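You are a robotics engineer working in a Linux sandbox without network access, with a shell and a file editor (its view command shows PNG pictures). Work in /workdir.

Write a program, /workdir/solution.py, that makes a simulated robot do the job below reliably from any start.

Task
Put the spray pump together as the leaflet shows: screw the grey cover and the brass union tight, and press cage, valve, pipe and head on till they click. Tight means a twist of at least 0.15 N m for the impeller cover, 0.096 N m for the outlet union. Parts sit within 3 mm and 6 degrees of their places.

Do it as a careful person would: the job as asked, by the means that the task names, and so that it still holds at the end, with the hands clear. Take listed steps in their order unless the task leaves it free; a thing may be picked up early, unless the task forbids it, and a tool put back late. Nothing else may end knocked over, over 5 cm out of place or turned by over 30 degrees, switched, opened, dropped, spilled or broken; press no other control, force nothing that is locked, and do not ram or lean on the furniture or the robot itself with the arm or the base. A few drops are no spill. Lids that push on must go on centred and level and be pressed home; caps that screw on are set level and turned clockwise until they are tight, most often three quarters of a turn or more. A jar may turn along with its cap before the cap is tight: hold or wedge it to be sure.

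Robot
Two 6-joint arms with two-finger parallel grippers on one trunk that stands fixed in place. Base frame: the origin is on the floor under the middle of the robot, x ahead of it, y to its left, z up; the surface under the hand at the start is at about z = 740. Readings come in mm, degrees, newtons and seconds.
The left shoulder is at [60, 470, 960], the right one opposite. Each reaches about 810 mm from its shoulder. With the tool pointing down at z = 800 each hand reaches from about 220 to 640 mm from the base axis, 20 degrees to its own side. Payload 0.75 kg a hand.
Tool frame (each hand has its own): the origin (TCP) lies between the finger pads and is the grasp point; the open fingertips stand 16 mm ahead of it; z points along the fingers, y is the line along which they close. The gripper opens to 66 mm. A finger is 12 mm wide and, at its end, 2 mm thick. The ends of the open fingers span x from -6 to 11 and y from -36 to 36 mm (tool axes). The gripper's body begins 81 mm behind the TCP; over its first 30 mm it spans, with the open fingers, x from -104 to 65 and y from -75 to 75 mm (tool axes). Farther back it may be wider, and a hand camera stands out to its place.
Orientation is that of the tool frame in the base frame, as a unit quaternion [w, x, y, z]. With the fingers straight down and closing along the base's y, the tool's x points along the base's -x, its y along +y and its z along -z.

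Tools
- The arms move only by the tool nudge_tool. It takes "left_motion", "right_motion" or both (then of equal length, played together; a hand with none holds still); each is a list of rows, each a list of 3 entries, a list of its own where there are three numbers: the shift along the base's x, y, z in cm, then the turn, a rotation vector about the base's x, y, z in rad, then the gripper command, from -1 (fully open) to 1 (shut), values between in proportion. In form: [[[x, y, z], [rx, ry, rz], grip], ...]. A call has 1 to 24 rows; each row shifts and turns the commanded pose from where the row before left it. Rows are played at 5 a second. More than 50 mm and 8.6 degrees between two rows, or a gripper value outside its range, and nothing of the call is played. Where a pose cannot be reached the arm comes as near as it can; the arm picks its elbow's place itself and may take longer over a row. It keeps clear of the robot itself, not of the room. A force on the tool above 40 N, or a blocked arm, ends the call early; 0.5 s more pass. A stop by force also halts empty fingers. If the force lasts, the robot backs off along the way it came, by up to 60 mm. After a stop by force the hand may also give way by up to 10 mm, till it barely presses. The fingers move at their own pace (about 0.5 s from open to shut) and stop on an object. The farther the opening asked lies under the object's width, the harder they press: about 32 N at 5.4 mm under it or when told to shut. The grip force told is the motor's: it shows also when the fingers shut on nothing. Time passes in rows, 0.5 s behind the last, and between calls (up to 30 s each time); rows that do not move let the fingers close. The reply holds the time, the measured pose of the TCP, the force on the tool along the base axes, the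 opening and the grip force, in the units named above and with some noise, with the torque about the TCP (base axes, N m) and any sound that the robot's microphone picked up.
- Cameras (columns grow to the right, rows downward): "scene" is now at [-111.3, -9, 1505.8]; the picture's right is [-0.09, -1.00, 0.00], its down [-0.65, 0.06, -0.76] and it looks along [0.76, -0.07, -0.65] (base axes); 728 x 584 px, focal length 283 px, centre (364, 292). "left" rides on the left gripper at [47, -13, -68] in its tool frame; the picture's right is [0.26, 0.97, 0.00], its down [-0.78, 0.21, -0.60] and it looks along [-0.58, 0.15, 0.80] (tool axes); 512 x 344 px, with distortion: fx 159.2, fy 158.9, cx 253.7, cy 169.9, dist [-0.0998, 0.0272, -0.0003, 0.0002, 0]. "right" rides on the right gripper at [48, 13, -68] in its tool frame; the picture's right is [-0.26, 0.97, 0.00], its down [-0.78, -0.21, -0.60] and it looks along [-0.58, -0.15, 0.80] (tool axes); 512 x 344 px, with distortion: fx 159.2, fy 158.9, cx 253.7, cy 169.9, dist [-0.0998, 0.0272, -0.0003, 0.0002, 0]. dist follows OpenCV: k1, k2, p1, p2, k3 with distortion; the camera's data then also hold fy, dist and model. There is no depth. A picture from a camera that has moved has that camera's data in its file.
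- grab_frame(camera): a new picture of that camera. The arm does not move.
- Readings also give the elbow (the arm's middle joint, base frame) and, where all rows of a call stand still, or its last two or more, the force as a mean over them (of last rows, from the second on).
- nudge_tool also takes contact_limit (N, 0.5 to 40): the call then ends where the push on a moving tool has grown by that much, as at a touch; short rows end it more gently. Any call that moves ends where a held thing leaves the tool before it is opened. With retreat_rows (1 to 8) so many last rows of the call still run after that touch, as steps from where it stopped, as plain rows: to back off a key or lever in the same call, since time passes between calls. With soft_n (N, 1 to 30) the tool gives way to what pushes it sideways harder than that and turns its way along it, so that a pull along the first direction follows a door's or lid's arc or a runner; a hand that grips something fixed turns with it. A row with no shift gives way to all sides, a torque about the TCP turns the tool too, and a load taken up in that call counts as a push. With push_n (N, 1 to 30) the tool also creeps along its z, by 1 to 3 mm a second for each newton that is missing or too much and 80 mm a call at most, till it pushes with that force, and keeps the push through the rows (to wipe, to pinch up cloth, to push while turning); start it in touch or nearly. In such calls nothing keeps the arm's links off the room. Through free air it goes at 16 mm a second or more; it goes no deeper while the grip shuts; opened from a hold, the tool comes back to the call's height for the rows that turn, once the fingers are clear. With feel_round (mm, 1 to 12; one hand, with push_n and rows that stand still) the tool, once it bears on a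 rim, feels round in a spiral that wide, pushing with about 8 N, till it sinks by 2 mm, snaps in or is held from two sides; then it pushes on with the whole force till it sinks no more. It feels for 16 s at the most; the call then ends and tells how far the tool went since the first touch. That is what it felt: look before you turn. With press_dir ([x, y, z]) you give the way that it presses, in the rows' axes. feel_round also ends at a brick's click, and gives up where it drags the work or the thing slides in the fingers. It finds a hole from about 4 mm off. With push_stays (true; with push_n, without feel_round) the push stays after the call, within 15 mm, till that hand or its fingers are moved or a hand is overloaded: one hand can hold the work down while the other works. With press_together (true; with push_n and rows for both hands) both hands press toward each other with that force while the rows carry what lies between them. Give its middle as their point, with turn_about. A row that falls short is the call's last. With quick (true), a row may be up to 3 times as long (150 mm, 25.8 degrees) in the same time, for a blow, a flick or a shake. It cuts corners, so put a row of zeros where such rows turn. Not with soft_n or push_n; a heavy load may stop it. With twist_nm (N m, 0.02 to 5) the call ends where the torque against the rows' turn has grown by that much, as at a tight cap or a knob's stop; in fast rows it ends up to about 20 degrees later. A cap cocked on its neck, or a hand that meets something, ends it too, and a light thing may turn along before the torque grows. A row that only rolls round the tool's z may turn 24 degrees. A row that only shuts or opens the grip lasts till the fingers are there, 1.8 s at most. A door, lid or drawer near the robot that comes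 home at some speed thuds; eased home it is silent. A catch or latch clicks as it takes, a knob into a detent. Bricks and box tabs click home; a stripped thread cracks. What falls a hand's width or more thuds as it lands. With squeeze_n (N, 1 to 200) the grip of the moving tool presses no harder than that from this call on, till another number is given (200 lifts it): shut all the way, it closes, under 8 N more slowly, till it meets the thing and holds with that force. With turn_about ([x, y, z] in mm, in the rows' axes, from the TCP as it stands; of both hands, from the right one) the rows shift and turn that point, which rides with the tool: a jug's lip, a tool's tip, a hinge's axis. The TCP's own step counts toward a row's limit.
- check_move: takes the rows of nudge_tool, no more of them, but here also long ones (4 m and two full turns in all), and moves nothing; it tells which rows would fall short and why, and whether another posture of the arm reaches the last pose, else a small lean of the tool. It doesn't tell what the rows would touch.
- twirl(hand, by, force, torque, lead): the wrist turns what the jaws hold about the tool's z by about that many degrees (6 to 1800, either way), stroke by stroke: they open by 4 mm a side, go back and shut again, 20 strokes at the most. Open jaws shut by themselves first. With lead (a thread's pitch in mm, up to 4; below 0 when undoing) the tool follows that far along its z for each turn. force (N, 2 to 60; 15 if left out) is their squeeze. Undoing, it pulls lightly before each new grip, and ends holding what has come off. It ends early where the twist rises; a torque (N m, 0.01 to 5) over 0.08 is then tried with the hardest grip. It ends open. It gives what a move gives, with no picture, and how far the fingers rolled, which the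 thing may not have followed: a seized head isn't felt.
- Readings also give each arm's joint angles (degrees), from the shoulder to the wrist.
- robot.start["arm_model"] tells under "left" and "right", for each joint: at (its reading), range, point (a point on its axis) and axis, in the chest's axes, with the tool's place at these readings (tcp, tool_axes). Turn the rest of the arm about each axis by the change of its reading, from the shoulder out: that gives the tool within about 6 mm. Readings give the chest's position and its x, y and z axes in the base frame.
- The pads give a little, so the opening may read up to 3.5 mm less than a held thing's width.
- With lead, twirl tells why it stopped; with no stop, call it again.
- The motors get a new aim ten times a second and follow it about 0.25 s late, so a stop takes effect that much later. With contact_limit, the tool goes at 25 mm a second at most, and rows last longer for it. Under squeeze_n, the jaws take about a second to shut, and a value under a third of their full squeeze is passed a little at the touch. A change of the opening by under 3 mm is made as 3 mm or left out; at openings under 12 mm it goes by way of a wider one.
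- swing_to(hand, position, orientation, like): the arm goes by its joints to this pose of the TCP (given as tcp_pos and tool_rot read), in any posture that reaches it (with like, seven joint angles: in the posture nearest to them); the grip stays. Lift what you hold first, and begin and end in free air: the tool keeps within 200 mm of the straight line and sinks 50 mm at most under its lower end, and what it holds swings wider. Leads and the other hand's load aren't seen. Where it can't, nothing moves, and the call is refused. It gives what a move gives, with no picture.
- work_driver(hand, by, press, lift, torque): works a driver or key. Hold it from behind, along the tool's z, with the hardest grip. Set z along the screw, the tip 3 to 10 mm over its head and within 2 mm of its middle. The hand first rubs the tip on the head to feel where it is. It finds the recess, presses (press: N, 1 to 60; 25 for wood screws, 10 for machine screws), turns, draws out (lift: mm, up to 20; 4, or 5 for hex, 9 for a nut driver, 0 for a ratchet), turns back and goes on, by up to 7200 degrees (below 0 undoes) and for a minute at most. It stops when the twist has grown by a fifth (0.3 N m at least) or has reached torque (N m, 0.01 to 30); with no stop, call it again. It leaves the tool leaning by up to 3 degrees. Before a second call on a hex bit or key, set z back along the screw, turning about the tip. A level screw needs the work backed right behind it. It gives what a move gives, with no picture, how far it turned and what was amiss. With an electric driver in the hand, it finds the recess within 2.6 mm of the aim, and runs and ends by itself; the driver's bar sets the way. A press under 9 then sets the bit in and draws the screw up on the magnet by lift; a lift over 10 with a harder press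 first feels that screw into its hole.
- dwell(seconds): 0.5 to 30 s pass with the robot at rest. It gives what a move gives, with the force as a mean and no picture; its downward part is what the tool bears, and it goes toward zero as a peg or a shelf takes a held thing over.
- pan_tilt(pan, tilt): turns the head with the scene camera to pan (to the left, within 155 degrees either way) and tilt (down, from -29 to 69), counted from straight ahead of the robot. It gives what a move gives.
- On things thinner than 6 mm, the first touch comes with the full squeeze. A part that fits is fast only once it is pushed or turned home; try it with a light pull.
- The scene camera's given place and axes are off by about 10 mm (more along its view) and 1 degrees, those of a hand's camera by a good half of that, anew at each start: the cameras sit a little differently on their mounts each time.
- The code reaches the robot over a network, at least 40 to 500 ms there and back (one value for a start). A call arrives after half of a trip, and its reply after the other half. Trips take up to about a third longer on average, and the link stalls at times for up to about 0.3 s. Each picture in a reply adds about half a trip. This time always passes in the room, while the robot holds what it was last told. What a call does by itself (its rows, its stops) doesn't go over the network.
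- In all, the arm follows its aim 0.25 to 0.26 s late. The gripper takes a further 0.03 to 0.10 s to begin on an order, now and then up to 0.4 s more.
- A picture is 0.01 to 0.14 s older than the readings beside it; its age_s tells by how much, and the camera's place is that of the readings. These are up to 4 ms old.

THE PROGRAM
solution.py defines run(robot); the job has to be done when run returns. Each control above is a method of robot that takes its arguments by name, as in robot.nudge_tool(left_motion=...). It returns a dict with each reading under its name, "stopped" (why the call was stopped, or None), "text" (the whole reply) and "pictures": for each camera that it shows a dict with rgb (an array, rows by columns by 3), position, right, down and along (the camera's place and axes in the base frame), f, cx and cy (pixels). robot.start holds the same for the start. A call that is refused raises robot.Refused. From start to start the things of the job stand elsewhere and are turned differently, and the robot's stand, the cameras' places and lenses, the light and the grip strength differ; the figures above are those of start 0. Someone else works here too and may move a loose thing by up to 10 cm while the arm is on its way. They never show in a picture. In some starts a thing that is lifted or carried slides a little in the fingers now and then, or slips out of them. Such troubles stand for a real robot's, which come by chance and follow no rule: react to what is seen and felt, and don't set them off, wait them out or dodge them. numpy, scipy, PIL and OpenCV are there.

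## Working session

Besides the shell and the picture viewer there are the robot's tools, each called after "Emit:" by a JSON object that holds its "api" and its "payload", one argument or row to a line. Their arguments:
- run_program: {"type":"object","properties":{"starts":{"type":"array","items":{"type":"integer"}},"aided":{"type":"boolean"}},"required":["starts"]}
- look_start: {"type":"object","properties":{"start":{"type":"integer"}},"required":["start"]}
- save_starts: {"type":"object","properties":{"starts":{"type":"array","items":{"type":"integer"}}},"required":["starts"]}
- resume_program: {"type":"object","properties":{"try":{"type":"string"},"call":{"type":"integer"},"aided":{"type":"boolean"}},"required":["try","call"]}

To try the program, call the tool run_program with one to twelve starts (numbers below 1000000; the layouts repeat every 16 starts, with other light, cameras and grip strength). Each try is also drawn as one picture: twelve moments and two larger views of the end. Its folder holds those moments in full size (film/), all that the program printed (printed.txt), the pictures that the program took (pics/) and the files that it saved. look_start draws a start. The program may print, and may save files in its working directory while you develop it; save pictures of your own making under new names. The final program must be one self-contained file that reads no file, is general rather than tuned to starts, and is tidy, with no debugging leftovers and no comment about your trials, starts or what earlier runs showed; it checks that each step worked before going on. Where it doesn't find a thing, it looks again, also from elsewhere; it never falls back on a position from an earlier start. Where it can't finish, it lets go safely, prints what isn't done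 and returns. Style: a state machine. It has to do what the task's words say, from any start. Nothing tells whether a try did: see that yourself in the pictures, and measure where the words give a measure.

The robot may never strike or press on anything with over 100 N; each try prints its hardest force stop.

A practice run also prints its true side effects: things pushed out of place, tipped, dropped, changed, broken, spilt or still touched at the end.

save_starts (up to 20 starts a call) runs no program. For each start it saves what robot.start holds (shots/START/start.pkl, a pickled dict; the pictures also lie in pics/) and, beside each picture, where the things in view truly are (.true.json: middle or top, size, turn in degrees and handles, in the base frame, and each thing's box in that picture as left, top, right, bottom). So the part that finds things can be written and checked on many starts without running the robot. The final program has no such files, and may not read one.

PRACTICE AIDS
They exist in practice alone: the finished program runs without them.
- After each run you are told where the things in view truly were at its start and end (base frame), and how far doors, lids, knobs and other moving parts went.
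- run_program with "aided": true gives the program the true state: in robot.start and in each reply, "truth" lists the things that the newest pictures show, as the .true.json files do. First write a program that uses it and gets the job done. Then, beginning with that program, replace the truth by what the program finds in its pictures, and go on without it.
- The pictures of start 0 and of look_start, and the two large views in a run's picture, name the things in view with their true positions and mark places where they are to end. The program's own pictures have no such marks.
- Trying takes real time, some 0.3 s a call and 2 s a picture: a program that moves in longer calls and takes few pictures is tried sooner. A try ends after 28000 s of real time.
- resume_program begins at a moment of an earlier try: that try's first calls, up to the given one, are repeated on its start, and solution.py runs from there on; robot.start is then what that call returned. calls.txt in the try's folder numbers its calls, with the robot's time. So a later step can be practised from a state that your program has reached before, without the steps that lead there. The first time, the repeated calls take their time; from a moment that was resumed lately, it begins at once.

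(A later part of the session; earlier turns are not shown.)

```bash
cd /workdir && cat src/a_base.py src/b_arm.py
```

```text
"""Assembles the spray pump as its leaflet shows, with two arms and their hand cameras.

Lengths are in mm and angles in degrees unless said otherwise. A pose is a 4 x 4 matrix.
"""
import functools
import itertools
import math
import re
from collections import namedtuple

import cv2
import numpy as np
from scipy.spatial.transform import Rotation

TABLE, BOARD, BOSS = 740.0, 749.0, 761.0
WORK_AREA = np.array([[185.0, -580.0], [765.0, 480.0]])
UP = np.array([0.0, 0.0, 1.0])


# ------------------------------------------------------------------ geometry

def unit(v):
    v = np.asarray(v, float)
    return v / (np.linalg.norm(v, axis=-1, keepdims=True) + 1e-12)


def norm(v):
    return float(np.linalg.norm(v))


def rot_y(angle):
    c, s = math.cos(math.radians(angle)), math.sin(math.radians(angle))
    return np.array([[c, 0, s], [0, 1, 0], [-s, 0, c]])


def rot_z(angle):
    c, s = math.cos(math.radians(angle)), math.sin(math.radians(angle))
    return np.array([[c, -s, 0], [s, c, 0], [0, 0, 1]])


def from_rotvec(v):
    return cv2.Rodrigues(np.array(v, float))[0]


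def to_rotvec(R):
    return Rotation.from_matrix(R).as_rotvec()


def pose(R=np.eye(3), p=(0, 0, 0)):
    T = np.eye(4)
    T[:3, :3], T[:3, 3] = R, p
    return T


def inverse(T):
    return pose(T[:3, :3].T, -T[:3, :3].T @ T[:3, 3])


def apply(T, points):
    return np.asarray(points, float) @ T[:3, :3].T + T[:3, 3]


def shifted(T, by):
    return pose(T[:3, :3], T[:3, 3] + by)


def from_twist(x):
    """The pose of a shift (mm) and a rotation vector (rad)."""
    return pose(from_rotvec(x[3:]), x[:3])


def to_twist(T):
    return np.r_[T[:3, 3], to_rotvec(T[:3, :3])]


def angle_between(a, b):
    return math.degrees(math.acos(np.clip(unit(a) @ unit(b), -1, 1)))


def heading_of(v):
    return math.degrees(math.atan2(v[1], v[0]))


def wrap(angle):
    return (angle + 180) % 360 - 180


def turn_onto(a, b):
    """The least rotation that takes direction a to direction b."""
    axis = np.cross(a, b)
    if norm(axis) < 1e-9:
        axis = np.cross(a, [0.6, 0.8, 0.1])
    return from_rotvec(unit(axis) * math.radians(angle_between(a, b)))


def tool_axes(heading, lean=0.0, roll=0.0):
    """Fingers down, leaning towards the heading; without roll the hand camera is behind them."""
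    return rot_z(heading) @ rot_y(180 - lean) @ rot_z(roll)


# ------------------------------------------------------------------ arms

UPPER_ARM, FOREARM, HAND, ELBOW_CRANK = 305.9, 300.0, 199.7, 11.31
JOINT_LOW = np.array([-170, -60, 20, -165, 8, -170.0])
JOINT_HIGH = np.array([170, 68, 165, 165, 122, 170.0])
JOINT_STIFFNESS = np.array([2.6, 5.0, 2.8, 1.0, 0.9, 1.0])
JOINT_SLACK = np.array([0.25, 0.6, 0.4, 0.15, 0.12, 0.2])
FULL_GAP, TIPS = 66.0, 16.6
CAMERA_PLACE = np.array([47.5, 12.7, -67.8])
CAMERA_AXES = np.array([[-0.256, 0.9667, 0.0], [-0.7754, -0.205, -0.5972], [-0.5773, -0.153, 0.802]]).T


class Trouble(Exception):
    """A step did not go as it should; the state machine decides what follows."""


class Arm:
    """One arm. Its joints read a little wrong (offset) and trail their aim by friction (slack)."""

    def __init__(self, robot, side, readings):
        self.robot, self.side, self.readings = robot, side, readings
        self.sign = 1 if side == "right" else -1
        self.shoulder = np.array(robot.start["arm_model"][side]["point"][1]) + robot.start["chest position"]
        mirror = np.diag([1, self.sign, 1])
        axes = Rotation.from_matrix(mirror @ CAMERA_AXES @ np.diag([self.sign, 1, 1])).as_matrix()
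        self.told_mount = pose(axes, mirror @ CAMERA_PLACE)
        self.mount = self.told_mount.copy()
        self.offset = np.zeros(6)
        self.way, self.clicked = np.ones(6), False
        self.update(readings)
        self.command, self.droop = self.q_read, np.zeros(6)
        self.opening = FULL_GAP

    # kinematics

    def chain(self, q):
        """The elbow's place, the forearm's frame at the wrist and the tool's pose."""
        base = rot_z(q[0])
        elbow = self.shoulder + (base @ rot_y(q[1] + ELBOW_CRANK))[:, 2] * UPPER_ARM
        fore = base @ rot_y(q[1] + q[2])
        wrist = elbow + fore[:, 2] * FOREARM
        R = fore @ rot_z(q[3]) @ rot_y(q[4]) @ rot_z(q[5])
        return elbow, pose(fore, wrist), pose(R, wrist + R[:, 2] * HAND)

    def forward(self, q):
        return self.chain(q)[2]

    def solve(self, T):
        """The joint angles for a tool pose, or None beyond the arm's length."""
        w = T[:3, 3] - T[:3, 2] * HAND - self.shoulder
        d = norm(w)
        if not 60 < d < UPPER_ARM + FOREARM - 0.01:
            return None
        bend = math.degrees(math.acos((d * d - UPPER_ARM ** 2 - FOREARM ** 2) / (2 * UPPER_ARM * FOREARM)))
        rise = math.degrees(math.acos(w[2] / d) - math.acos((d * d + UPPER_ARM ** 2 - FOREARM ** 2) / (2 * d * UPPER_ARM)))
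        M = (rot_z(heading_of(w)) @ rot_y(rise + bend)).T @ T[:3, :3]
        return np.array([heading_of(w), rise - ELBOW_CRANK, bend + ELBOW_CRANK, heading_of(M[:, 2]),
                         angle_between(M[:, 2], UP), heading_of([-M[2, 0], M[2, 1]])])

    def joints_for(self, T, margin=0.0):
        """The joint angles for a tool pose if they lie within the joints' ranges, else None."""
        q = self.solve(T)
        if q is not None and (JOINT_LOW + margin <= q - self.offset).all() and (q - self.offset <= JOINT_HIGH - margin).all():
            return q
        return None

    def jacobian(self, q):
        """Tool shift (m) and turn (rad) for each radian of each joint, in the base frame."""
        T = self.forward(q)
        columns = []
        for step in np.eye(6) * 0.01:
            U = self.forward(q + step)
            columns.append(np.r_[(U[:3, 3] - T[:3, 3]) / 1000, to_rotvec(U[:3, :3] @ T[:3, :3].T)])
        return np.array(columns).T / math.radians(0.01)

    def bearing(self, p):
        return heading_of(np.asarray(p)[:2] - self.shoulder[:2])

    # readings

    def read(self, name):
        return self.readings[f"{self.side}_{name}"]

    def listen(self, reply):
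        self.clicked |= re.search(r"heard:.*(snap|click)", reply["text"]) is not None

    def update(self, reply):
        self.readings.update(reply)
        self.listen(reply)
        w, x, y, z = self.read("tool_rot")
        self.q_read = np.delete(self.read("joint angles"), 2) * [self.sign, 1, 1, self.sign, 1, self.sign]
        self.note(pose(Rotation.from_quat([x, y, z, w]).as_matrix(), self.read("tcp_pos")))

    def note(self, T):
        """A tool pose that was read tells the joints more finely than their own readings do."""
        q = self.solve(T)
        if q is not None and np.abs(q - self.q_read).max() < 5:
            self.q_read = q

    @property
    def q(self):
        return self.q_read + self.offset

    @property
    def pose(self):
        return self.forward(self.q)

    @property
    def camera(self):
        return self.pose @ self.mount

    @property
    def lead(self):
        return self.command - self.droop - self.q_read

    @lead.setter
    def lead(self, lead):
        self.droop = self.command - self.q_read - lead

    @property
    def gap(self):
        return self.read("finger_gap")

    @property
    def push(self):
        return self.read("wrist_force")[2]

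    # motion

    def play(self, aims, **options):
        """Sends joint aims as rows and returns why they were stopped, if they were."""
        for first in range(0, len(aims), 24):
            commands = [self.command] + [q - self.offset + self.droop for q in aims[first:first + 24]]
            poses = [self.forward(q) for q in commands]
            grip = 1 - 2 * self.opening / FULL_GAP
            rows = [[((b[:3, 3] - a[:3, 3]) / 10).tolist(), to_rotvec(b[:3, :3] @ a[:3, :3].T).tolist(), grip]
                    for a, b in zip(poses, poses[1:])]
            reply = self.robot.nudge_tool(**{f"{self.side}_motion": rows}, **options)
            self.update(reply)
            self.command = commands[-1]
            if reply["stopped"] or "out of reach" in reply["text"]:
                self.relax()
                return reply["stopped"] or "out of reach"
        return None

    def relax(self):
        """Makes the measured pose the commanded one, so that the command is known again."""
        self.command, self.droop = self.q_read, np.zeros(6)
        T = self.forward(self.command)
        x, y, z, w = Rotation.from_matrix(T[:3, :3]).as_quat()
        self.update(self.robot.swing_to(hand=self.side, position=T[:3, 3].tolist(), orientation=[w, x, y, z],
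                                      like=self.read("joint angles")))

    def follow(self, path, rest=1, **options):
        """Goes through joint angles in free air, each aimed ahead by the slack that friction leaves."""
        reached, lead = self.q, self.lead
        way, travel, aims = np.zeros(6), np.zeros(6), []
        for q in path:
            step = np.where(np.abs(q - reached) > 0.15, q - reached, 0)
            travel = np.where(step * way < 0, 0, travel) + np.abs(step)
            way = np.where(step != 0, np.sign(step), way)
            reached = reached + step
            lead = np.where(step != 0, way * JOINT_SLACK, lead)
            aims.append(q + lead)
        stopped = self.play(aims + aims[-1:] * rest, **options)
        self.way = np.where(way == 0, self.way, way)
        if not stopped:
            self.lead = np.where(travel > 1, way * JOINT_SLACK, np.clip(self.lead, -JOINT_SLACK - 0.3, JOINT_SLACK + 0.3))
        return stopped

    def inch(self, T, upright=0.6):
        """A short move. The big joints stick and slip, so they rest where a slight tilt of the tool will do."""
        start, here, lead = self.q, self.pose, self.lead
        weights = np.array([3, 3, upright, 1.5, 1.5, 1.5])
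        A = self.jacobian(start) * (weights * np.repeat([math.radians(1000), 1], 3))[:, None]
        b = np.r_[T[:3, 3] - here[:3, 3], np.degrees(to_rotvec(T[:3, :3] @ here[:3, :3].T))] * weights
        choices = []
        for big in ([], [0], [1], [2], [0, 1], [0, 2], [1, 2], [0, 1, 2]):
            change, used = np.zeros(6), big + [3, 4, 5]
            change[used] = np.linalg.solve(A[:, used].T @ A[:, used] + 0.2 * np.eye(len(used)), A[:, used].T @ b)
            turned = change * self.way < 0
            cost = norm(A @ change - b) ** 2 + sum((1, 1, 2)[j] + (1, 8, 4)[j] * turned[j] for j in big)
            choices.append((cost, change, turned))
        _, change, turned = min(choices, key=lambda choice: choice[0])
        self.way = np.where(turned, -self.way, self.way)
        backlash = np.minimum(np.abs(change[3:]), 0.2)
        lead = np.where(turned, np.r_[self.way[:3] * JOINT_SLACK[:3] * 0.7, lead[3:] + self.way[3:] * backlash], lead)
        rows = max(1, math.ceil(norm(T[:3, 3] - here[:3, 3]) / 2))
        return self.play([start + lead + 0.85 * change * min(1, (k + 1) / rows) for k in range(rows + 1)])

    def line_path(self, T, step=20.0, turn=5.0, start=None):
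        start = self.pose if start is None else start
        shift, spin = T[:3, 3] - start[:3, 3], to_rotvec(T[:3, :3] @ start[:3, :3].T)
        n = max(1, math.ceil(norm(shift) / step), math.ceil(math.degrees(norm(spin)) / turn))
        path = [self.joints_for(pose(from_rotvec(spin * t) @ start[:3, :3], start[:3, 3] + shift * t), margin=-4)
                for t in np.arange(1, n + 1) / n]
        if any(q is None for q in path):
            raise Trouble("a pose is out of reach")
        return path

    def joint_path(self, q, start=None, step=30.0, turn=6.0):
        start = self.q if start is None else start
        probes = [self.forward(start + (q - start) * t) for t in np.linspace(0, 1, 9)]
        moves = np.array([to_twist(inverse(a) @ b) for a, b in zip(probes, probes[1:])])
        rows = max(np.linalg.norm(moves[:, :3], axis=1).max() / step, np.degrees(np.linalg.norm(moves[:, 3:], axis=1).max()) / turn)
        n = max(1, math.ceil(8 * rows))
        return [start + (q - start) * t for t in np.arange(1, n + 1) / n]

    def open_to(self, opening, rows=2, **options):
        self.opening = min(max(opening, 0.0), FULL_GAP)
        return self.play([self.q + self.lead] * rows, **options)

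    def roll(self, by, step=22.0, rest=1, **options):
        rows = max(1, math.ceil(abs(by) / step))
        return self.play([self.q + self.lead + [0, 0, 0, 0, 0, by * min(1, (k + 1) / rows)] for k in range(rows + rest)], **options)

    def press(self, force, at, rows=2):
        """Moves the joints' aims until their torques have a point that rides with the tool bear down with this force."""
        wanted = np.r_[force * UP, np.cross(at - self.pose[:3, 3], force * UP) / 1000]
        missing = self.jacobian(self.q).T @ (np.r_[self.read("wrist_force"), self.read("moment")] - wanted)
        change = missing / JOINT_STIFFNESS * [1, 1, 1, 1, 1, 0]
        self.way = np.where(np.abs(change) > 0.2, np.sign(change), self.way)
        return self.play([self.q + self.lead + change * min(1, (k + 1) / rows) for k in range(rows + 2)])
```

```bash
cd /workdir && cat src/c_shapes.py src/d_sight.py
```

```text
# ------------------------------------------------------------------ shapes

class Solid:
    """An outline of (radius, height) corners, swept round an upright axis or round a rectangle."""

    HALO = 25

    def __init__(self, outline, x=0.0, half=(0.0, 0.0), sharp=True):
        self.outline, self.sharp = np.array(outline, float), sharp
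        self.foot, self.half = np.array([x, 0.0, 0.0]), np.array(half, float)
        (_, self.low), (self.radius, self.high) = self.outline.min(0), self.outline.max(0)
        self.middle = self.foot + UP * (self.low + self.high) / 2
        self.bound = math.hypot(self.radius + norm(half), (self.high - self.low) / 2)
        filled = np.zeros((int((self.high - self.low + 2 * self.HALO) * 4), int((self.radius + self.HALO) * 4)), np.uint8)
        cv2.fillPoly(filled, [np.round((self.outline - [0, self.low - self.HALO]) * 4).astype(np.int32)], 1)
        outside, inside = (cv2.distanceTransform(image, cv2.DIST_L2, 5) for image in (1 - filled, filled))
        self.section = (outside - inside) / 4
        centres, outward = self.ring(16)
        self.rims = np.array([centres + outward * r + UP * z for r, z in self.outline if r > 0])

    def distance(self, points):
        """How far points lie outside the solid, as far as its halo."""
        beyond = np.maximum(np.abs(points[..., :2] - self.foot[:2]) - self.half, 0)
        rows = np.clip((points[..., 2] - self.low + self.HALO) * 4 + 0.5, 0, self.section.shape[0] - 1).astype(int)
        columns = np.minimum(np.hypot(beyond[..., 0], beyond[..., 1]) * 4 + 0.5, self.section.shape[1] - 1).astype(int)
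        return self.section[rows, columns]

    def hides(self, points, eye):
        """Which of the points the solid hides from the eye."""
        rays = unit(eye - points)
        nearest = ((self.middle - points) * rays).sum(1)
        close = (np.linalg.norm(points + rays * nearest[:, None] - self.middle, axis=1) < self.bound) & (nearest > -self.bound)
        steps = np.maximum(nearest[close, None] - self.bound, 0.7) + np.arange(0, 2 * self.bound, 1.2)
        close[close] = (self.distance(points[close, None] + rays[close, None] * steps[..., None]) < -0.4).any(1)
        return close

    def ring(self, count):
        """Centres and outward directions all round the sweep."""
        angles = (np.arange(count) + 0.5) * 2 * np.pi / count
        outward = np.c_[np.cos(angles), np.sin(angles), np.zeros(count)]
        centres = np.sign(outward) * [*self.half, 0]
        if self.half.any():
            along = np.linspace(-0.9, 0.9, 12)[:, None]
            for k, sign in ((0, -1), (0, 1), (1, -1), (1, 1)):
                side = np.eye(3)[k] * sign + 0 * along
                outward = np.vstack([outward, side])
                centres = np.vstack([centres, side * self.half[k] + along * np.eye(3)[1 - k] * self.half[1 - k]])
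        return centres + self.foot, outward

    def edges(self, eye):
        """Points, tangents, outward directions and weights of the contours (1) and creases (0.4) that face the eye."""
        following = np.roll(self.outline, -1, 0)
        runs = unit(following - self.outline)
        normals = np.c_[runs[:, 1], -runs[:, 0]]
        cores = {(i * self.half[0], j * self.half[1], 0) for i in (-1, 1) for j in (-1, 1)}
        found = []
        for k, ((r, z), (r_next, z_next)) in enumerate(zip(self.outline, following)):
            if r == 0:
                continue
            centres, outward = self.ring(16 if r < 8 else 24 if r < 13 else 44)
            points = centres + outward * r + UP * z
            rays = unit(eye - points)
            rays = np.c_[(rays * outward).sum(1), rays[:, 2]]
            before, after = rays @ normals[k - 1], rays @ normals[k]
            bend = runs[k - 1, 0] * runs[k, 1] - runs[k - 1, 1] * runs[k, 0]
            level = max(abs(normals[k - 1, 1]), abs(normals[k, 1])) > 0.95
            crease = (np.minimum(before, after) > 0.15) & (abs(bend) > (0.5 if level else 0.8))
            away = normals[k - 1] + normals[k]
            found.append((points, np.cross(UP, outward), outward * away[0] + UP * away[1],
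                          np.where((before * after < 0) & (bend > 0), 1.0, 0.4 * crease)))
            if z_next - z < 2.5 or r_next == 0:
                continue
            along = np.linspace(0.12, 0.88, max(2, int((z_next - z) / 2.5)))[:, None]
            for core in np.array(list(cores)):
                seen_from = eye - core - self.foot
                cosine = (r - normals[k, 1] / normals[k, 0] * (seen_from[2] - z)) / (norm(seen_from[:2]) + 1e-9)
                for sign in (-1, 1) if abs(cosine) < 1 else ():
                    side = rot_z(heading_of(seen_from) + sign * math.degrees(math.acos(cosine)))[:, 0]
                    run = side * (r_next - r) + UP * (z_next - z)
                    found.append((core + self.foot + side * r + UP * z + along * run, unit(run) + 0 * along,
                                  side + 0 * along, np.full(len(along), float((side * core >= 0).all()))))
        return [np.concatenate(column) for column in zip(*found)]


def turned(*corners, **options):
    """A solid without a bore, from the corners of its side."""
    return Solid([(0, corners[0][1]), *corners, (0, corners[-1][1])], **options)


def tube(bore, radius, low, high, **options):
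    return Solid([(bore, low), (radius, low), (radius, high), (bore, high)], **options)


class Finger:
    """The straight edges and the hull of one finger, in the tool's frame."""

    EDGES = np.array([[(-1.6, 0.09, 16.41), (-26.79, 7.11, -53.28), (-1, -1, 0)],
                      [(7.69, 1.91, 17.66), (17.79, 23.22, -31.63), (1, 1, 0)],
                      [(7.92, 0.19, 16.77), (-1.6, 0.09, 16.41), (0, -1, 1)]])
    BLADE = np.array([(7.9, 0.1, 16.8), (-1.6, 0.1, 16.4), (7.7, 1.9, 17.7), (-1.8, 1.9, 17.3), (17.8, 23.2, -31.6),
                      (15.6, 7.0, -35.1), (-26.8, 7.1, -53.3), (-19.0, 23.2, -31.6), (-26.8, 27.0, -53.3)])
    ROOT = np.array([(x, y, z) for y in (7.5, 29.0) for x, z in ((16, -33), (25, -42), (25, -56), (18, -71), (-22, -71), (-27, -53))])

    def __init__(self, side, gap):
        self.mirror, self.shift = np.array([1, side, 1]), np.array([0, side * gap / 2, 0])
        self.hulls = [hull * self.mirror + self.shift for hull in (self.BLADE, self.ROOT)]
        self.sharp = True

    def edges(self, eye):
        found = []
        for (start, end, outward), count in zip(self.EDGES * self.mirror, (24, 24, 4)):
            along = np.linspace(0.06, 0.94, count)[:, None]
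            found.append((self.shift + start + along * (end - start), unit(end - start) + 0 * along, outward + 0 * along, np.ones(count)))
        return [np.concatenate(column) for column in zip(*found)]


@functools.lru_cache(maxsize=64)
def hand_points(gap):
    """Points all over the hand's surface, in the tool's frame: first those of the fingers, then those of its body."""
    ribs = [(0, 5), (1, 6), (2, 4), (3, 7), (4, 8)]
    along = np.linspace(0, 1, 10)[:, None] ** 1.5
    blade = np.concatenate([Finger.BLADE[a] * (1 - along) + Finger.BLADE[b] * along for a, b in ribs] + [Finger.ROOT])
    fingers = np.concatenate([(blade + [0, gap / 2, 0]) * [1, side, 1] for side in (-1, 1)])
    boxes = [((30, 65), (-34, 34), (-90, -62)), ((-104, -30), (-32, 32), (-125, -85)), ((-30, 30), (-75, 75), (-110, -80))]
    grids = [np.meshgrid(np.linspace(*x, 4), np.linspace(*y, 6), z) for x, y, z in boxes]
    return fingers, np.concatenate([np.stack(grid, -1).reshape(-1, 3) for grid in grids])


NECK, OUTLET = -21.7, 43.5
SHAPES = {
    "body": [tube(16.4, 19.2, 48, 62.7, x=NECK), tube(6.2, 11.7, 6.5, 55, x=OUTLET),
             turned((12.7, 5.3), (12.7, 9), half=(51.3, 23.3)),
             turned((10.9, 6.5), (10.9, 51.5), x=NECK, half=(18, 18)),
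             turned((2, 6.5), (2, 48.1), x=20, half=(14, 5.4))],
    "impeller": [turned((7.7, 0), (7.7, 24.6)), turned((15.1, 24.3), (15.1, 25.2)),
                 turned((14, 25.2), (13, 31), sharp=False), turned((4.2, 31), (4.2, 49.3), (3.4, 50))],
    "seal": [tube(20.3, 25.5, 0, 2.5)],
    "cover": [turned((26.1, 0), (26.1, 11.6), (8.4, 11.6), (8.4, 38.5), (7.5, 39.6))],
    "blue ring": [tube(9.3, 20.7, 0, 13)],
    "white ring": [tube(9.5, 21.0, 0, 11.3)],
    "cage": [Solid([(0, 0), (24.8, 0), (24.8, 29.9), (0, 32)])],
    "union": [turned((5.0, 0), (5.2, 9), (12.3, 9), (12.3, 21.6), (5.9, 21.6), (5.9, 31.8), (4.4, 34))],
    "valve": [Solid([(0, 12), (7.2, 12), (7.2, 0), (10, 0), (10, 17.6), (10.2, 17.6), (10.2, 22.9), (10, 22.9),
                     (10, 28.4), (5.1, 28.4), (5.1, 38.1), (4, 40), (0, 40)])],
    "pipe": [turned((8.5, 0), (8.5, 56), (4.5, 56), (4.5, 66), (3.5, 68))],
    "head": [Solid([(0, 12), (5.8, 12), (5.8, 0), (7.8, 0), (7.8, 20.8), (18.9, 20.8), (18.9, 28.6), (13, 30), (0, 30)])],
}

# A part's colour, its log brightness against the wood, and the tilts at which it comes to rest.
Look = namedtuple("Look", "tint shade rests")
LOOKS = {"body": Look("grey", -1.1, (0,)), "impeller": Look("grey", 0.0, (0, 74)), "seal": Look("red", -0.3, (0,)),
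         "cover": Look("grey", 0.0, (0, 122)), "blue ring": Look("blue", -0.7, (0,)), "white ring": Look("grey", 0.3, (0,)),
         "cage": Look("grey", -1.0, (0, 90, 180)), "union": Look("yellow", -0.6, (90,)), "valve": Look("teal", -0.3, (0, 90)),
         "pipe": Look("grey", 0.1, (0, 90)), "head": Look("yellow", -0.1, (0, 62, 180))}


# ------------------------------------------------------------------ pictures

# Colours as log(red / green) and log(blue / green), taken against those of the table's wood.
TINTS = {"grey": (-0.17, 0.27), "red": (0.7, 0.05), "blue": (-0.8, 0.95), "teal": (-0.85, 0.28), "yellow": (0.05, -1.05)}


def sample(image, pixels):
    flat = np.clip(pixels, -9, 2000).reshape(-1, pixels.shape[-2], 2).astype(np.float32)
    return cv2.remap(image, flat, None, cv2.INTER_LINEAR).reshape(*pixels.shape[:-1], *image.shape[2:])


def grown(mask, by):
    return cv2.dilate(mask, cv2.getStructuringElement(cv2.MORPH_ELLIPSE, (2 * by + 1, 2 * by + 1)))


def window(image, corner, shape):
    """A part of an image, with zeros where it reaches beyond the image."""
    move = np.array([[1, 0, -corner[0]], [0, 1, -corner[1]]], float)
    return cv2.warpAffine(image, move, (int(shape[1]), int(shape[0])), flags=cv2.INTER_NEAREST)


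class Picture:
    """A hand camera's picture, with the means to lay shapes over it. Shapes are posed in the camera's frame."""

    def __init__(self, shot):
        self.focal = np.array([shot["f"], shot.get("fy", shot["f"])])
        self.centre = np.array([shot["cx"], shot["cy"]]) - 0.5
        self.lens = np.array(shot.get("dist", np.zeros(5)))
        self.rgb = cv2.GaussianBlur(shot["rgb"].astype(np.float32), (0, 0), 0.7)
        logs = np.log(self.rgb + 18)
        self.tones = np.dstack([np.sqrt(self.rgb.mean(2) + 18) / 5.5, 1.5 * (logs[..., 0] - logs[..., 1]),
                                1.5 * (logs[..., 2] - logs[..., 1])])
        soft = cv2.GaussianBlur(self.tones, (0, 0), 1.0)
        self.slopes = cv2.Sobel(soft, -1, 1, 0) / 4, cv2.Sobel(soft, -1, 0, 1) / 4
        self.free = np.pad(np.ones(np.array(self.rgb.shape[:2]) - 4, np.float32), 2)
        self.table, self.colour, self.light, self.stains = None, None, None, {}

    def pixels(self, points):
        depth = np.maximum(points[..., 2], 1e-3)
        x, y = np.clip(points[..., 0] / depth, -3, 3), np.clip(points[..., 1] / depth, -3, 3)
        k1, k2, p1, p2, _ = self.lens
        r = x * x + y * y
        gain = 1 + k1 * r + k2 * r * r
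        return np.stack([x * gain + 2 * p1 * x * y + p2 * (r + 2 * x * x),
                         y * gain + p1 * (r + 2 * y * y) + 2 * p2 * x * y], -1) * self.focal + self.centre

    def rays(self, pixels):
        K = np.array([[self.focal[0], 0, self.centre[0]], [0, self.focal[1], self.centre[1]], [0, 0, 1]])
        flat = cv2.undistortPoints(np.array(pixels, float).reshape(-1, 1, 2), K, self.lens)[:, 0]
        return unit(np.c_[flat, np.ones(len(flat))])

    def blank(self, hulls):
        """Leaves out the parts of the picture that convex hulls cover."""
        covered = np.zeros(self.free.shape, np.uint8)
        for hull in hulls:
            flat = np.clip(hull[:, :2] / np.maximum(hull[:, 2:], 2), -30, 30).astype(np.float32)
            corners = cv2.convexHull(flat)[:, 0]
            rim = np.concatenate([np.linspace(a, b, 40) for a, b in zip(corners, np.roll(corners, -1, 0))])
            cv2.fillPoly(covered, [np.round(self.pixels(np.c_[rim, np.ones(len(rim))])).astype(np.int32)], 1)
        self.free[grown(covered, 2) > 0] = 0

    def balance(self, camera):
        """Marks where the picture shows the work area, and takes its colours against the wood there."""
        height, width = self.free.shape
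        grid = np.stack(np.meshgrid(np.arange(1.5, width, 4), np.arange(1.5, height, 4)), -1)
        rays = (self.rays(grid) @ camera[:3, :3].T).reshape(*grid.shape[:2], 3)
        spots = camera[:2, 3] + rays[..., :2] * (BOARD - camera[2, 3]) / np.minimum(rays[..., 2:], -1e-3)
        inside = ((spots > WORK_AREA[0]) & (spots < WORK_AREA[1])).all(-1).astype(np.uint8)
        self.table = cv2.resize(inside, (width, height), interpolation=cv2.INTER_NEAREST) * self.free > 0
        logs = np.log(cv2.GaussianBlur(self.rgb, (0, 0), 0.7) + 3)
        self.colour, self.light = logs[..., [0, 2]] - logs[..., [1]], logs.mean(2)
        colours = self.colour[self.table if self.table.sum() > 2000 else self.free > 0][::7]
        woody = (np.abs(colours - [0.25, -0.4]) < [0.15, 0.25]).all(1)
        self.colour -= np.median(colours[woody] if woody.sum() > 100 else colours, 0)
        woody = ((np.abs(self.colour - [0.06, -0.12]) < [0.14, 0.22]).all(2) * self.free)[..., None]
        self.colour -= cv2.blur(self.colour * woody, (41, 41)) / (cv2.blur(woody, (41, 41))[..., None] + 0.1)

    def stain(self, tint):
        """How much each pixel has of a tint, from 0 to 1."""
        if tint not in self.stains:
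            own = np.array(TINTS[tint], np.float32)
            share = self.colour @ own / (own @ own)
            astray = np.linalg.norm(self.colour - np.clip(share, 0, 1 + norm(own))[..., None] * own, axis=2) / norm(own)
            self.stains[tint] = np.clip((share - 0.2) / 0.4, 0, 1) * np.clip((0.6 - astray) / 0.25, 0, 1)
        return self.stains[tint]

    def silhouette(self, solids, M, margin=6):
        """The mask of solids at pose M in a window round them, and that window's upper left pixel."""
        rims = [np.clip(self.pixels(apply(M, solid.rims)), -300, 800) for solid in solids]
        every = np.concatenate([rim.reshape(-1, 2) for rim in rims])
        corner = np.floor(every.min(0)).astype(int) - margin
        mask = np.zeros((np.ceil(every.max(0)).astype(int) + margin + 1 - corner)[::-1], np.uint8)
        for solid, rim in zip(solids, rims):
            rim = np.round((rim - corner) * 4).astype(np.int32)
            for k in range(len(rim) - 1):
                cv2.fillConvexPoly(mask, cv2.convexHull(rim[k:k + 2].reshape(-1, 2)), 1, shift=2)
            if solid.outline[0, 0] > 0:
                low, high = (cv2.fillConvexPoly(np.zeros_like(mask), cv2.convexHull(end), 1, shift=2) for end in rim[[0, -1]])
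                mask[(low & high) > 0] = 0
        return mask, corner

    def slide(self, stain, solids, M, box):
        """Slides a silhouette about a box of pixels: how well it covers the stain at best, and the shift for that."""
        mask, corner = self.silhouette(solids, M)
        band = grown(mask, 5) - grown(mask, 1)
        size = np.array(mask.shape[::-1])
        reach = np.abs(box - size) // 2 + 5
        pattern = (mask / max(mask.sum(), 1) - band / max(band.sum(), 1)).astype(np.float32)
        scores = cv2.matchTemplate(window(stain, corner - reach, (size + 2 * reach)[::-1]), pattern, cv2.TM_CCORR)
        _, best, _, where = cv2.minMaxLoc(scores)
        return best, where - reach

    def likeness(self, stain, solids, M):
        """How much of the stain a silhouette holds, how much lies round it, and how much lighter it is than that."""
        mask, corner = self.silhouette(solids, M)
        stain, free, light = (window(image, corner, mask.shape) for image in (stain, self.free, self.light))
        inside = (mask > 0) & (free > 0)
        band = (grown(mask, 6) > grown(mask, 2)) & (free > 0)
        if inside.sum() < 10 or band.sum() < 10:
            return 0.0, 0.0, 0.0
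        return stain[inside].mean(), stain[band].mean(), np.median(light[inside]) - np.median(light[band])

    def outline(self, solids, M, others=()):
        """The visible edge points of solids at pose M: places, pixels, normals, their gain for a twist, weights."""
        eye = inverse(M)[:3, 3]
        points, tangents, outward, weights = (np.concatenate(c) for c in zip(*[s.edges(eye) for s in solids if s.sharp]))
        seen = apply(M, points)
        keep = np.nonzero((weights > 0) & (seen[:, 2] > 12) & (sample(self.free, self.pixels(seen)) > 0.99))[0]
        for screens, N in [(solids, M), *others]:
            back = inverse(N)
            for screen in screens:
                if len(keep) and isinstance(screen, Solid):
                    keep = keep[~screen.hides(apply(back, seen[keep]), back[:3, 3])]
        pixels = self.pixels(seen[keep])
        gain = np.stack([(self.pixels(seen[keep] + 0.01 * axis) - pixels) / 0.01 for axis in M[:3, :3].T], -1)
        normals = unit(np.einsum("nij,nj->ni", gain, tangents[keep])[:, ::-1] * [1, -1])
        normals *= np.where(np.einsum("ni,nij,nj->n", normals, gain, outward[keep]) < 0, -1, 1)[:, None]
        gain = np.einsum("ni,nij->nj", normals, gain)
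        return points[keep], pixels, normals, np.c_[gain, np.cross(points[keep], gain)], weights[keep]

    def match(self, pixels, normals, reach):
        """How far along each normal the picture's nearest clear edge lies, and how clear it is (0 to 1)."""
        steps = np.arange(-reach - 1, reach + 1.01, 0.5)
        across, along = normals[:, None], normals[:, None, ::-1] * [-1, 1]
        probes = pixels[:, None] + across * steps[:, None]
        change = sum(sample(self.tones, probes + 0.6 * across + k * along) - sample(self.tones, probes - 0.6 * across + k * along)
                     for k in (-1, 0, 1)) / 3
        strength = np.linalg.norm(change, axis=2) * (sample(self.free, probes) > 0.99)
        inner = strength[:, 1:-1]
        merit = ((inner > strength[:, :-2]) & (inner >= strength[:, 2:])) * np.minimum(inner, 0.35) ** 0.7
        merit = merit * np.exp(-0.5 * (steps[1:-1] / (0.6 * reach)) ** 2)
        best = merit.argmax(1) + 1
        a, b, c = (strength[np.arange(len(best)), best + k] for k in (-1, 0, 1))
        clear = np.clip((b - 0.025) / 0.08, 0, 1) * (merit.max(1) > 0) * (a > 0) * (c > 0)
        return np.where(clear > 0, steps[best] + 0.25 * (a - c) / np.minimum(a - 2 * b + c, -1e-6), 0), clear

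    def search(self, solids, M, spread, others=()):
        """The twist within the spread whose shift lays the outline best on the picture's edges."""
        points, _, normals, gain, weights = self.outline(solids, M, others)
        if len(points) < 8:
            return np.zeros(6)
        variances, axes = np.linalg.eigh(spread[:3, :3])
        axes = axes * np.sqrt(np.maximum(variances, 1e-9))
        counts = 3 * np.sqrt(((gain[:, :3] @ axes) ** 2).mean(0)) / 1.1
        counts = np.round(counts / max(1, (np.prod(2 * counts + 1) / 5000) ** (1 / 3))).astype(int)
        grid = np.stack(np.meshgrid(*[np.arange(-n, n + 1) * 3 / max(n, 1) for n in counts]), -1).reshape(-1, 3)
        grid = grid[np.linalg.norm(grid, axis=1) < 3.3]
        some = slice(None, None, max(1, len(points) // 90))
        pixels = self.pixels(apply(M, points[some] + (grid @ axes.T)[:, None]))
        slope = sum(sample(self.slopes[k], pixels) * normals[some, k:k + 1] for k in (0, 1))
        edgy = np.where(sample(self.free, pixels) > 0.99, np.minimum(np.linalg.norm(slope, axis=2), 0.15) / 0.15, 0.25)
        merit = edgy @ weights[some] / weights[some].sum() - 0.01 * (grid ** 2).sum(1)
        return spread[:, :3] @ np.linalg.solve(spread[:3, :3], axes @ grid[merit.argmax()])

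    def fit(self, solids, M, spread, others=(), twist=None):
        """Fits solids that are believed at M, within a spread, to the picture's edges."""
        twist = self.search(solids, M, spread, others) if twist is None else twist
        prior = np.zeros((9, 9))
        prior[:6, :6] = np.linalg.inv(spread + 1e-9 * np.eye(6))
        prior[6:, 6:] = np.diag(1 / np.array([0.3, 0.15, 0.15]) ** 2)
        for reach in (4, 3, 2.5, 2, 2):
            _, pixels, normals, gain, weights = self.outline(solids, M @ from_twist(twist), others)
            if len(pixels) < 8:
                return Fit(M, 0.0, 0.0, 0.0, np.zeros((6, 6)), np.zeros(6))
            offsets, clear = self.match(pixels, normals, reach)
            J, wanted, x = np.c_[gain, weights == 1, normals], offsets + gain @ twist, np.r_[twist, 0, 0, 0]
            for _ in range(4):
                trust = clear * weights / (1 + ((wanted - J @ x) / (0.3 * reach)) ** 2) ** 2 / 0.7 ** 2
                H, pull = J.T @ (J * trust[:, None]), J.T @ (trust * wanted)
                x = np.linalg.solve(H + prior, pull)
            twist = x[:6]
        blur = H[:6, 6:] @ np.linalg.inv((H + prior)[6:, 6:])
        agreement = (clear * (np.abs(wanted - J @ x) < 0.8)) @ weights / weights.sum()
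        return Fit(M @ from_twist(twist), agreement, weights.sum(), math.sqrt(twist @ prior[:6, :6] @ twist),
                   H[:6, :6] - blur @ H[6:, :6], pull[:6] - blur @ pull[6:])


Fit = namedtuple("Fit", "pose agreement size surprise information pull")
```

```bash
cd /workdir && cat src/e_world.py src/e_x_find.py
```

```text
# ------------------------------------------------------------------ what is where

def adjoint(T):
    """Takes a twist from the frame T to the frame that T is given in."""
    R = T[:3, :3]
    return np.block([[R, np.cross(T[:3, 3], R.T).T], [np.zeros((3, 3)), R]])


def doubt(shift, turn, axes=np.eye(3), about=(0, 0, 0)):
    """The covariance of a twist, from spreads in mm and degrees along and about axes through a point."""
    to_own = adjoint(pose(axes, about))
    return to_own @ np.diag(np.r_[np.broadcast_to(shift, 3), np.radians(np.broadcast_to(turn, 3))] ** 2) @ to_own.T


class Part:
    """A part of the pump. Its place is kept relative to its holder: an arm, the pump's body or the room (None)."""

    def __init__(self, name, slot):
        self.name, self.slot, self.solids = name, slot, SHAPES[name]
        self.height = max(solid.high for solid in self.solids)
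        self.rims = np.concatenate([solid.rims.reshape(-1, 3) for solid in self.solids])
        self.tint, self.shade, self.rests = LOOKS[name]
        self.holder, self.local = None, None
        self.found, self.guesses = False, []

    @property
    def pose(self):
        return self.local if self.holder is None else self.holder.pose @ self.local

    @property
    def axis(self):
        return self.pose[:3, 2]

    def point(self, height, x=0.0):
        return apply(self.pose, [x, 0, height])

    @property
    def middle(self):
        return self.point(self.height / 2)

    @property
    def tilt(self):
        return angle_between(self.axis, UP)

    def distance(self, points, T):
        """How far points lie from the part when it is at pose T."""
        own = apply(inverse(T), points)
        return min(solid.distance(own).min() for solid in self.solids)

    def doubt(self, shift, turn, T):
        """The spread of the part at pose T along the room's axes and about its middle. The body stays level."""
        if self.name == "body":
            turn = np.minimum(turn, [0.5, 0.5, 180])
        return doubt(shift, turn, T[:3, :3].T, UP * self.height / 2)


class World:
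    """A Kalman filter over the arms' joint errors, the cameras' mounts and the places of the parts."""

    STEADY_ERROR = np.array([0.7, 0.7, 0.7, 1.5, 1.3, 3.0])
    PASSING_ERROR = np.array([0.07, 0.07, 0.09, 0.15, 0.15, 0.15])

    def __init__(self, robot):
        self.robot, readings = robot, dict(robot.start)
        self.arms = [Arm(robot, side, readings) for side in ("left", "right")]
        slots = (slice(k, k + 6) for k in itertools.count(0, 6))
        self.slots = {arm: (next(slots), next(slots), next(slots)) for arm in self.arms}
        self.parts = {name: Part(name, next(slots)) for name in SHAPES}
        self.body, self.size = self.parts["body"], next(slots).start
        self.cov = np.zeros((self.size, self.size))
        self.passing = {arm: np.zeros(6) for arm in self.arms}
        self.last_look = {arm: arm.q for arm in self.arms}
        for steady, passing, mount in self.slots.values():
            self.cov[steady, steady] = np.diag(self.STEADY_ERROR ** 2)
            self.cov[passing, passing] = np.diag(self.PASSING_ERROR ** 2)
            self.cov[mount, mount] = doubt([4, 4, 10], 0.45)

    def known(self):
        """The parts that have a place, be it only the one where they were last."""
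        return [part for part in self.parts.values() if part.local is not None]

    def missing(self):
        return [part for part in self.parts.values() if not part.found]

    def held(self, arm):
        return next((part for part in self.known() if part.holder is arm), None)

    # the filter

    def sensitivity(self, thing):
        """How the twist of a tool or a part, in its own frame, follows the filter's state."""
        J = np.zeros((6, self.size))
        if isinstance(thing, Arm):
            steady, passing, _ = self.slots[thing]
            per_degree = thing.jacobian(thing.q) * np.repeat([1000, 1], 3)[:, None] * math.radians(1)
            J[:, steady] = J[:, passing] = adjoint(pose(thing.pose[:3, :3].T)) @ per_degree
        elif thing is not None:
            J = adjoint(inverse(thing.local)) @ self.sensitivity(thing.holder)
            J[:, thing.slot] += np.eye(6)
        return J

    def as_seen(self, arm, thing):
        """A tool's or a part's pose in the camera's frame, and how its twist there follows the filter's state."""
        camera = adjoint(inverse(arm.mount)) @ self.sensitivity(arm)
        camera[:, self.slots[arm][2]] += np.eye(6)
        M = inverse(arm.camera) @ thing.pose
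        return M, self.sensitivity(thing) - adjoint(inverse(M)) @ camera

    def correct(self, J, information, pull):
        gain = self.cov @ J.T @ np.linalg.inv(np.eye(len(J)) + information @ J @ self.cov @ J.T)
        change = gain @ pull
        self.cov -= gain @ information @ J @ self.cov
        self.cov = (self.cov + self.cov.T) / 2
        for arm, (steady, passing, mount) in self.slots.items():
            arm.offset = arm.offset + change[steady] + change[passing]
            self.passing[arm] += change[passing]
            arm.mount = arm.mount @ from_twist(change[mount])
        for part in self.known():
            part.local = part.local @ from_twist(change[part.slot])

    def assume(self, part, point, direction, value, spread):
        """Takes in that a point of a part (or, for None, its axis) has about this value along a direction of its holder."""
        own = direction @ part.local[:3, :3]
        J = np.zeros((1, self.size))
        J[0, part.slot] = np.r_[0, 0, 0, np.cross(UP, own)] if point is None else np.r_[own, np.cross(point, own)]
        now = direction @ (part.local[:3, 2] if point is None else apply(part.local, point))
        self.correct(J, np.eye(1) / spread ** 2, np.array([value - now]) / spread ** 2)

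    def put(self, part, T, spread, holder=None):
        """Starts a part's estimate afresh."""
        part.holder, part.local = holder, T if holder is None else inverse(holder.pose) @ T
        part.found, part.guesses = True, []
        self.cov[part.slot] = self.cov[:, part.slot] = 0
        self.cov[part.slot, part.slot] = spread

    def loosen(self, part, shift, turn):
        """Allows that a part has moved by about so much along and about the room's axes."""
        self.cov[part.slot, part.slot] += part.doubt(shift, turn, part.pose)

    def hand_over(self, part, holder):
        local = part.pose if holder is None else inverse(holder.pose) @ part.pose
        F = np.eye(self.size)
        F[part.slot] = self.sensitivity(part) - adjoint(inverse(local)) @ self.sensitivity(holder)
        self.cov = F @ self.cov @ F.T
        part.holder, part.local = holder, local

    def forget(self, part):
        if part.holder is not None:
            self.hand_over(part, None)
        part.found, part.guesses = False, []

    def rest(self, part):
        """Takes in that a loose part rests on the table or a board, and that it stands level if it nearly does."""
        is_body = part is self.body
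        if part.tilt < 8:
            for direction in np.eye(3)[:2]:
                self.assume(part, None, direction, 0, math.radians(0.2 if is_body else 2))
        lowest = np.zeros(3) if part.tilt < 8 else part.rims[(part.rims @ part.local[2, :3]).argmin()]
        floor, spread = (TABLE, 0.3) if is_body else (BOSS, 10) if part.name == "seal" else (TABLE + 5, 5)
        self.assume(part, lowest, UP, floor, spread)

    # pictures

    def snap(self, arm, blank=True):
        """Takes a picture. The passing part of the joints' errors fades with the way that the arm has come."""
        reply = self.robot.grab_frame(camera=arm.side)
        shot = reply["pictures"][arm.side]
        picture = Picture(shot)
        axes = Rotation.from_matrix(np.c_[shot["right"], shot["down"], shot["along"]]).as_matrix()
        arm.note(pose(axes, shot["position"]) @ inverse(arm.told_mount))
        arm.listen(reply)
        passing, kept = self.slots[arm][1], 0.9 * math.exp(-norm(arm.q - self.last_look[arm]) / 25)
        self.cov[passing] *= kept
        self.cov[:, passing] *= kept
        self.cov[passing, passing] += np.diag(self.PASSING_ERROR ** 2) * (1 - kept ** 2)
        arm.offset = arm.offset - (1 - kept) * self.passing[arm]
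        self.passing[arm] *= kept
        self.last_look[arm] = arm.q
        if blank:
            picture.blank([apply(inverse(arm.mount), hull) for side in (-1, 1) for hull in Finger(side, arm.gap).hulls])
            picture.balance(arm.camera)
        return picture

    def see_fingers(self, arm):
        """Finds how the camera sits on its mount from where the fingers show."""
        picture = self.snap(arm, blank=False)
        M, J = self.as_seen(arm, arm)
        fit = picture.fit([Finger(side, arm.gap) for side in (-1, 1)], M, J @ self.cov @ J.T)
        if fit.agreement > 0.7:
            self.correct(J, 0.3 * fit.information, 0.3 * fit.pull)
        return fit.agreement > 0.7

    def screens(self, arm, part):
        """The parts that may hide the given one, posed in the camera's frame."""
        to_camera = inverse(arm.camera)
        return [(other.solids, to_camera @ other.pose) for other in self.known() if other.found and other is not part]

    def rating(self, picture, part, fit):
        """How well a fit shows the part: above 0.65 if its edges agree, or half agree and its colour is there."""
        if fit.size < 12 or fit.agreement < 0.33:
            return 0.0
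        return fit.agreement + max(0.1, 0.5 * picture.likeness(picture.stain(part.tint), part.solids, fit.pose)[0])

    def see(self, arm, picture, part):
        """Improves the estimates with a part's outline, if the picture shows it where it is believed to be."""
        M, J = self.as_seen(arm, part)
        fit = picture.fit(part.solids, M, J @ self.cov @ J.T, self.screens(arm, part))
        good = fit.surprise < 5 and self.rating(picture, part, fit) > 0.65
        if good:
            self.correct(J, fit.information, fit.pull)
        return good

    def adopt(self, arm, picture, part, T, holder=None):
        """Starts a part's estimate from a pose at which a picture shows it."""
        self.put(part, T, part.doubt(20 if holder is None else 3, 6, T), holder)
        M, J = self.as_seen(arm, part)
        fit = picture.fit(part.solids, M, part.doubt(2, 3, T), self.screens(arm, part), np.zeros(6))
        self.correct(J, fit.information, fit.pull)
        if holder is None:
            self.rest(part)

    def refind(self, arm, picture, part, poses, shift, turn):
        """Tries poses for a part that is not quite where it was believed, and keeps the best if it fits."""
        to_camera, screens = inverse(arm.camera), self.screens(arm, part)
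        fits = [picture.fit(part.solids, to_camera @ T, part.doubt(shift, turn, T), screens) for T in poses]
        best = max(fits, key=lambda fit: self.rating(picture, part, fit) - 0.02 * fit.surprise)
        good = self.rating(picture, part, best) > 0.8
        if good:
            self.adopt(arm, picture, part, arm.camera @ best.pose, part.holder)
        return good

    def hunt(self, arm, picture, seen):
        """Looks for the missing parts. A guess counts once a second picture bears it out."""
        borne_out, seen = [], list(seen)
        for part in self.missing():
            for first in part.guesses:
                second = judge(picture, arm.camera, part, first.pose, 5, 4)
                if min(first.merit, second.merit) > 0.8 and first.merit + second.merit > 2.1:
                    borne_out.append((first.merit + second.merit, part, inverse(arm.camera) @ second.pose))
        for _, part, M in sorted(borne_out, key=lambda entry: -entry[0]):
            T = arm.camera @ M
            core = apply(T, part.rims).mean(0, keepdims=True)
            if not part.found and all(norm(other.middle - core) > 14 and other.distance(core, other.pose) > 2 for other in seen):
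                self.adopt(arm, picture, part, T)
                seen.append(part)
        for part in self.missing():
            fresh = spot(picture, arm.camera, part, seen)
            part.guesses = [guess for guess in fresh[:8] + part.guesses[:4] if guess.merit > 0.8]


# ------------------------------------------------------------------ finding loose parts

Guess = namedtuple("Guess", "merit pose")


def attitudes(part):
    """The ways in which a loose part may be turned."""
    if part.name == "body":
        return [rot_z(yaw) for yaw in range(0, 360, 12)]
    tilts = (0, 20, 45, 90) if "ring" in part.name or part.name == "seal" else (0, 20, 40, 60, 75, 90, 110, 130, 155, 180)
    return [rot_z(heading) @ rot_y(tilt) for tilt in tilts
            for heading in np.linspace(0, 360, max(1, round(18 * math.sin(math.radians(tilt)))), endpoint=False)]


def oddness(part, R):
    """A handicap for a tilt at which the part needs something to lean on, and a smaller one for not being upright."""
    tilt = angle_between(R[:, 2], UP)
    return min(0.25, min(abs(tilt - rest) for rest in part.rests) / 160) + 0.1 * (abs(tilt - part.rests[0]) > 40)


def judge(picture, camera, part, T, shift, turn):
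    """Fits a part, guessed at T, to a picture and rates the result by its edges, its colour and how it rests."""
    if part.name != "body" and angle_between(T[:3, 2], UP) < 5:
        turn = 2
    fit = picture.fit(part.solids, inverse(camera) @ T, part.doubt([shift, shift, max(shift, 4)], turn, T))
    if fit.size < 12:
        return Guess(0.0, T)
    inside, around, shade = picture.likeness(picture.stain(part.tint), part.solids, fit.pose)
    T = camera @ fit.pose
    lowest = apply(T, part.rims)[:, 2].min()
    afloat = max(0, TABLE - 3 - lowest, lowest - 3 - (BOSS if part.name == "seal" else BOARD))
    merit = fit.agreement + inside - around - max(0, abs(shade - part.shade) - 0.45) - oddness(part, T[:3, :3]) - afloat / 25
    return Guess(merit, T)


def spot(picture, camera, part, taken=()):
    """Guesses at where a picture shows a loose part, the best first. The taken parts are accounted for already."""
    stain = picture.stain(part.tint) * picture.free
    eye, to_camera, half, guesses = camera[:3, 3], inverse(camera), UP * part.height / 2, []
    for other in taken:
        mask, corner = picture.silhouette(other.solids, to_camera @ other.pose)
        stain[window(grown(mask, 2), -corner, stain.shape) > 0] = 0
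    blobs = cv2.morphologyEx(((stain > 0.5) & picture.table).astype(np.uint8), cv2.MORPH_OPEN, np.ones((2, 2), np.uint8))
    floors = {"body": [TABLE], "seal": [TABLE + 4, BOSS]}.get(part.name, [TABLE + 5])

    def resting(R, floor, pixel):
        ray = camera[:3, :3] @ picture.rays(pixel)[0]
        height = floor - ((part.rims - half) @ R[2]).min()
        return pose(R, eye + ray * (height - eye[2]) / min(ray[2], -0.05) - R @ half)

    for *corner, width, height, area in cv2.connectedComponentsWithStats(grown(blobs, 1))[2][1:]:
        box = np.array([width, height])
        pixel = corner + box / 2
        M = to_camera @ resting(np.eye(3), BOARD, pixel)
        if area < 50 or M[2, 3] < 50 or not 0.2 < area / max(picture.silhouette(part.solids, M)[0].sum(), 1) < 6:
            continue
        rough, chosen = [], []
        for R, floor in itertools.product(attitudes(part), floors):
            cover, shift = picture.slide(stain, part.solids, to_camera @ resting(R, floor, pixel), box)
            rough.append(Guess(cover - oddness(part, R) / 2, resting(R, floor, pixel + shift)))
        upright = rough[:len(floors)] if part.rests[0] == 0 else []
        for merit, T in upright + sorted(rough, key=lambda guess: -guess.merit):
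            if merit > 0.2 and len(chosen) < 8 and all(differ(part, T, U) for U in chosen):
                chosen.append(T)
        guesses += [judge(picture, camera, part, T, 2.5, 9) for T in chosen]
    return sorted(guesses, key=lambda guess: -guess.merit)


def differ(part, T, U):
    """Whether two poses of a part are not the same but for a small turn."""
    axis, half = 0 if part.name == "body" else 2, UP * part.height / 2
    return angle_between(T[:3, axis], U[:3, axis]) > 17 or norm(apply(T, half) - apply(U, half)) > 12
```

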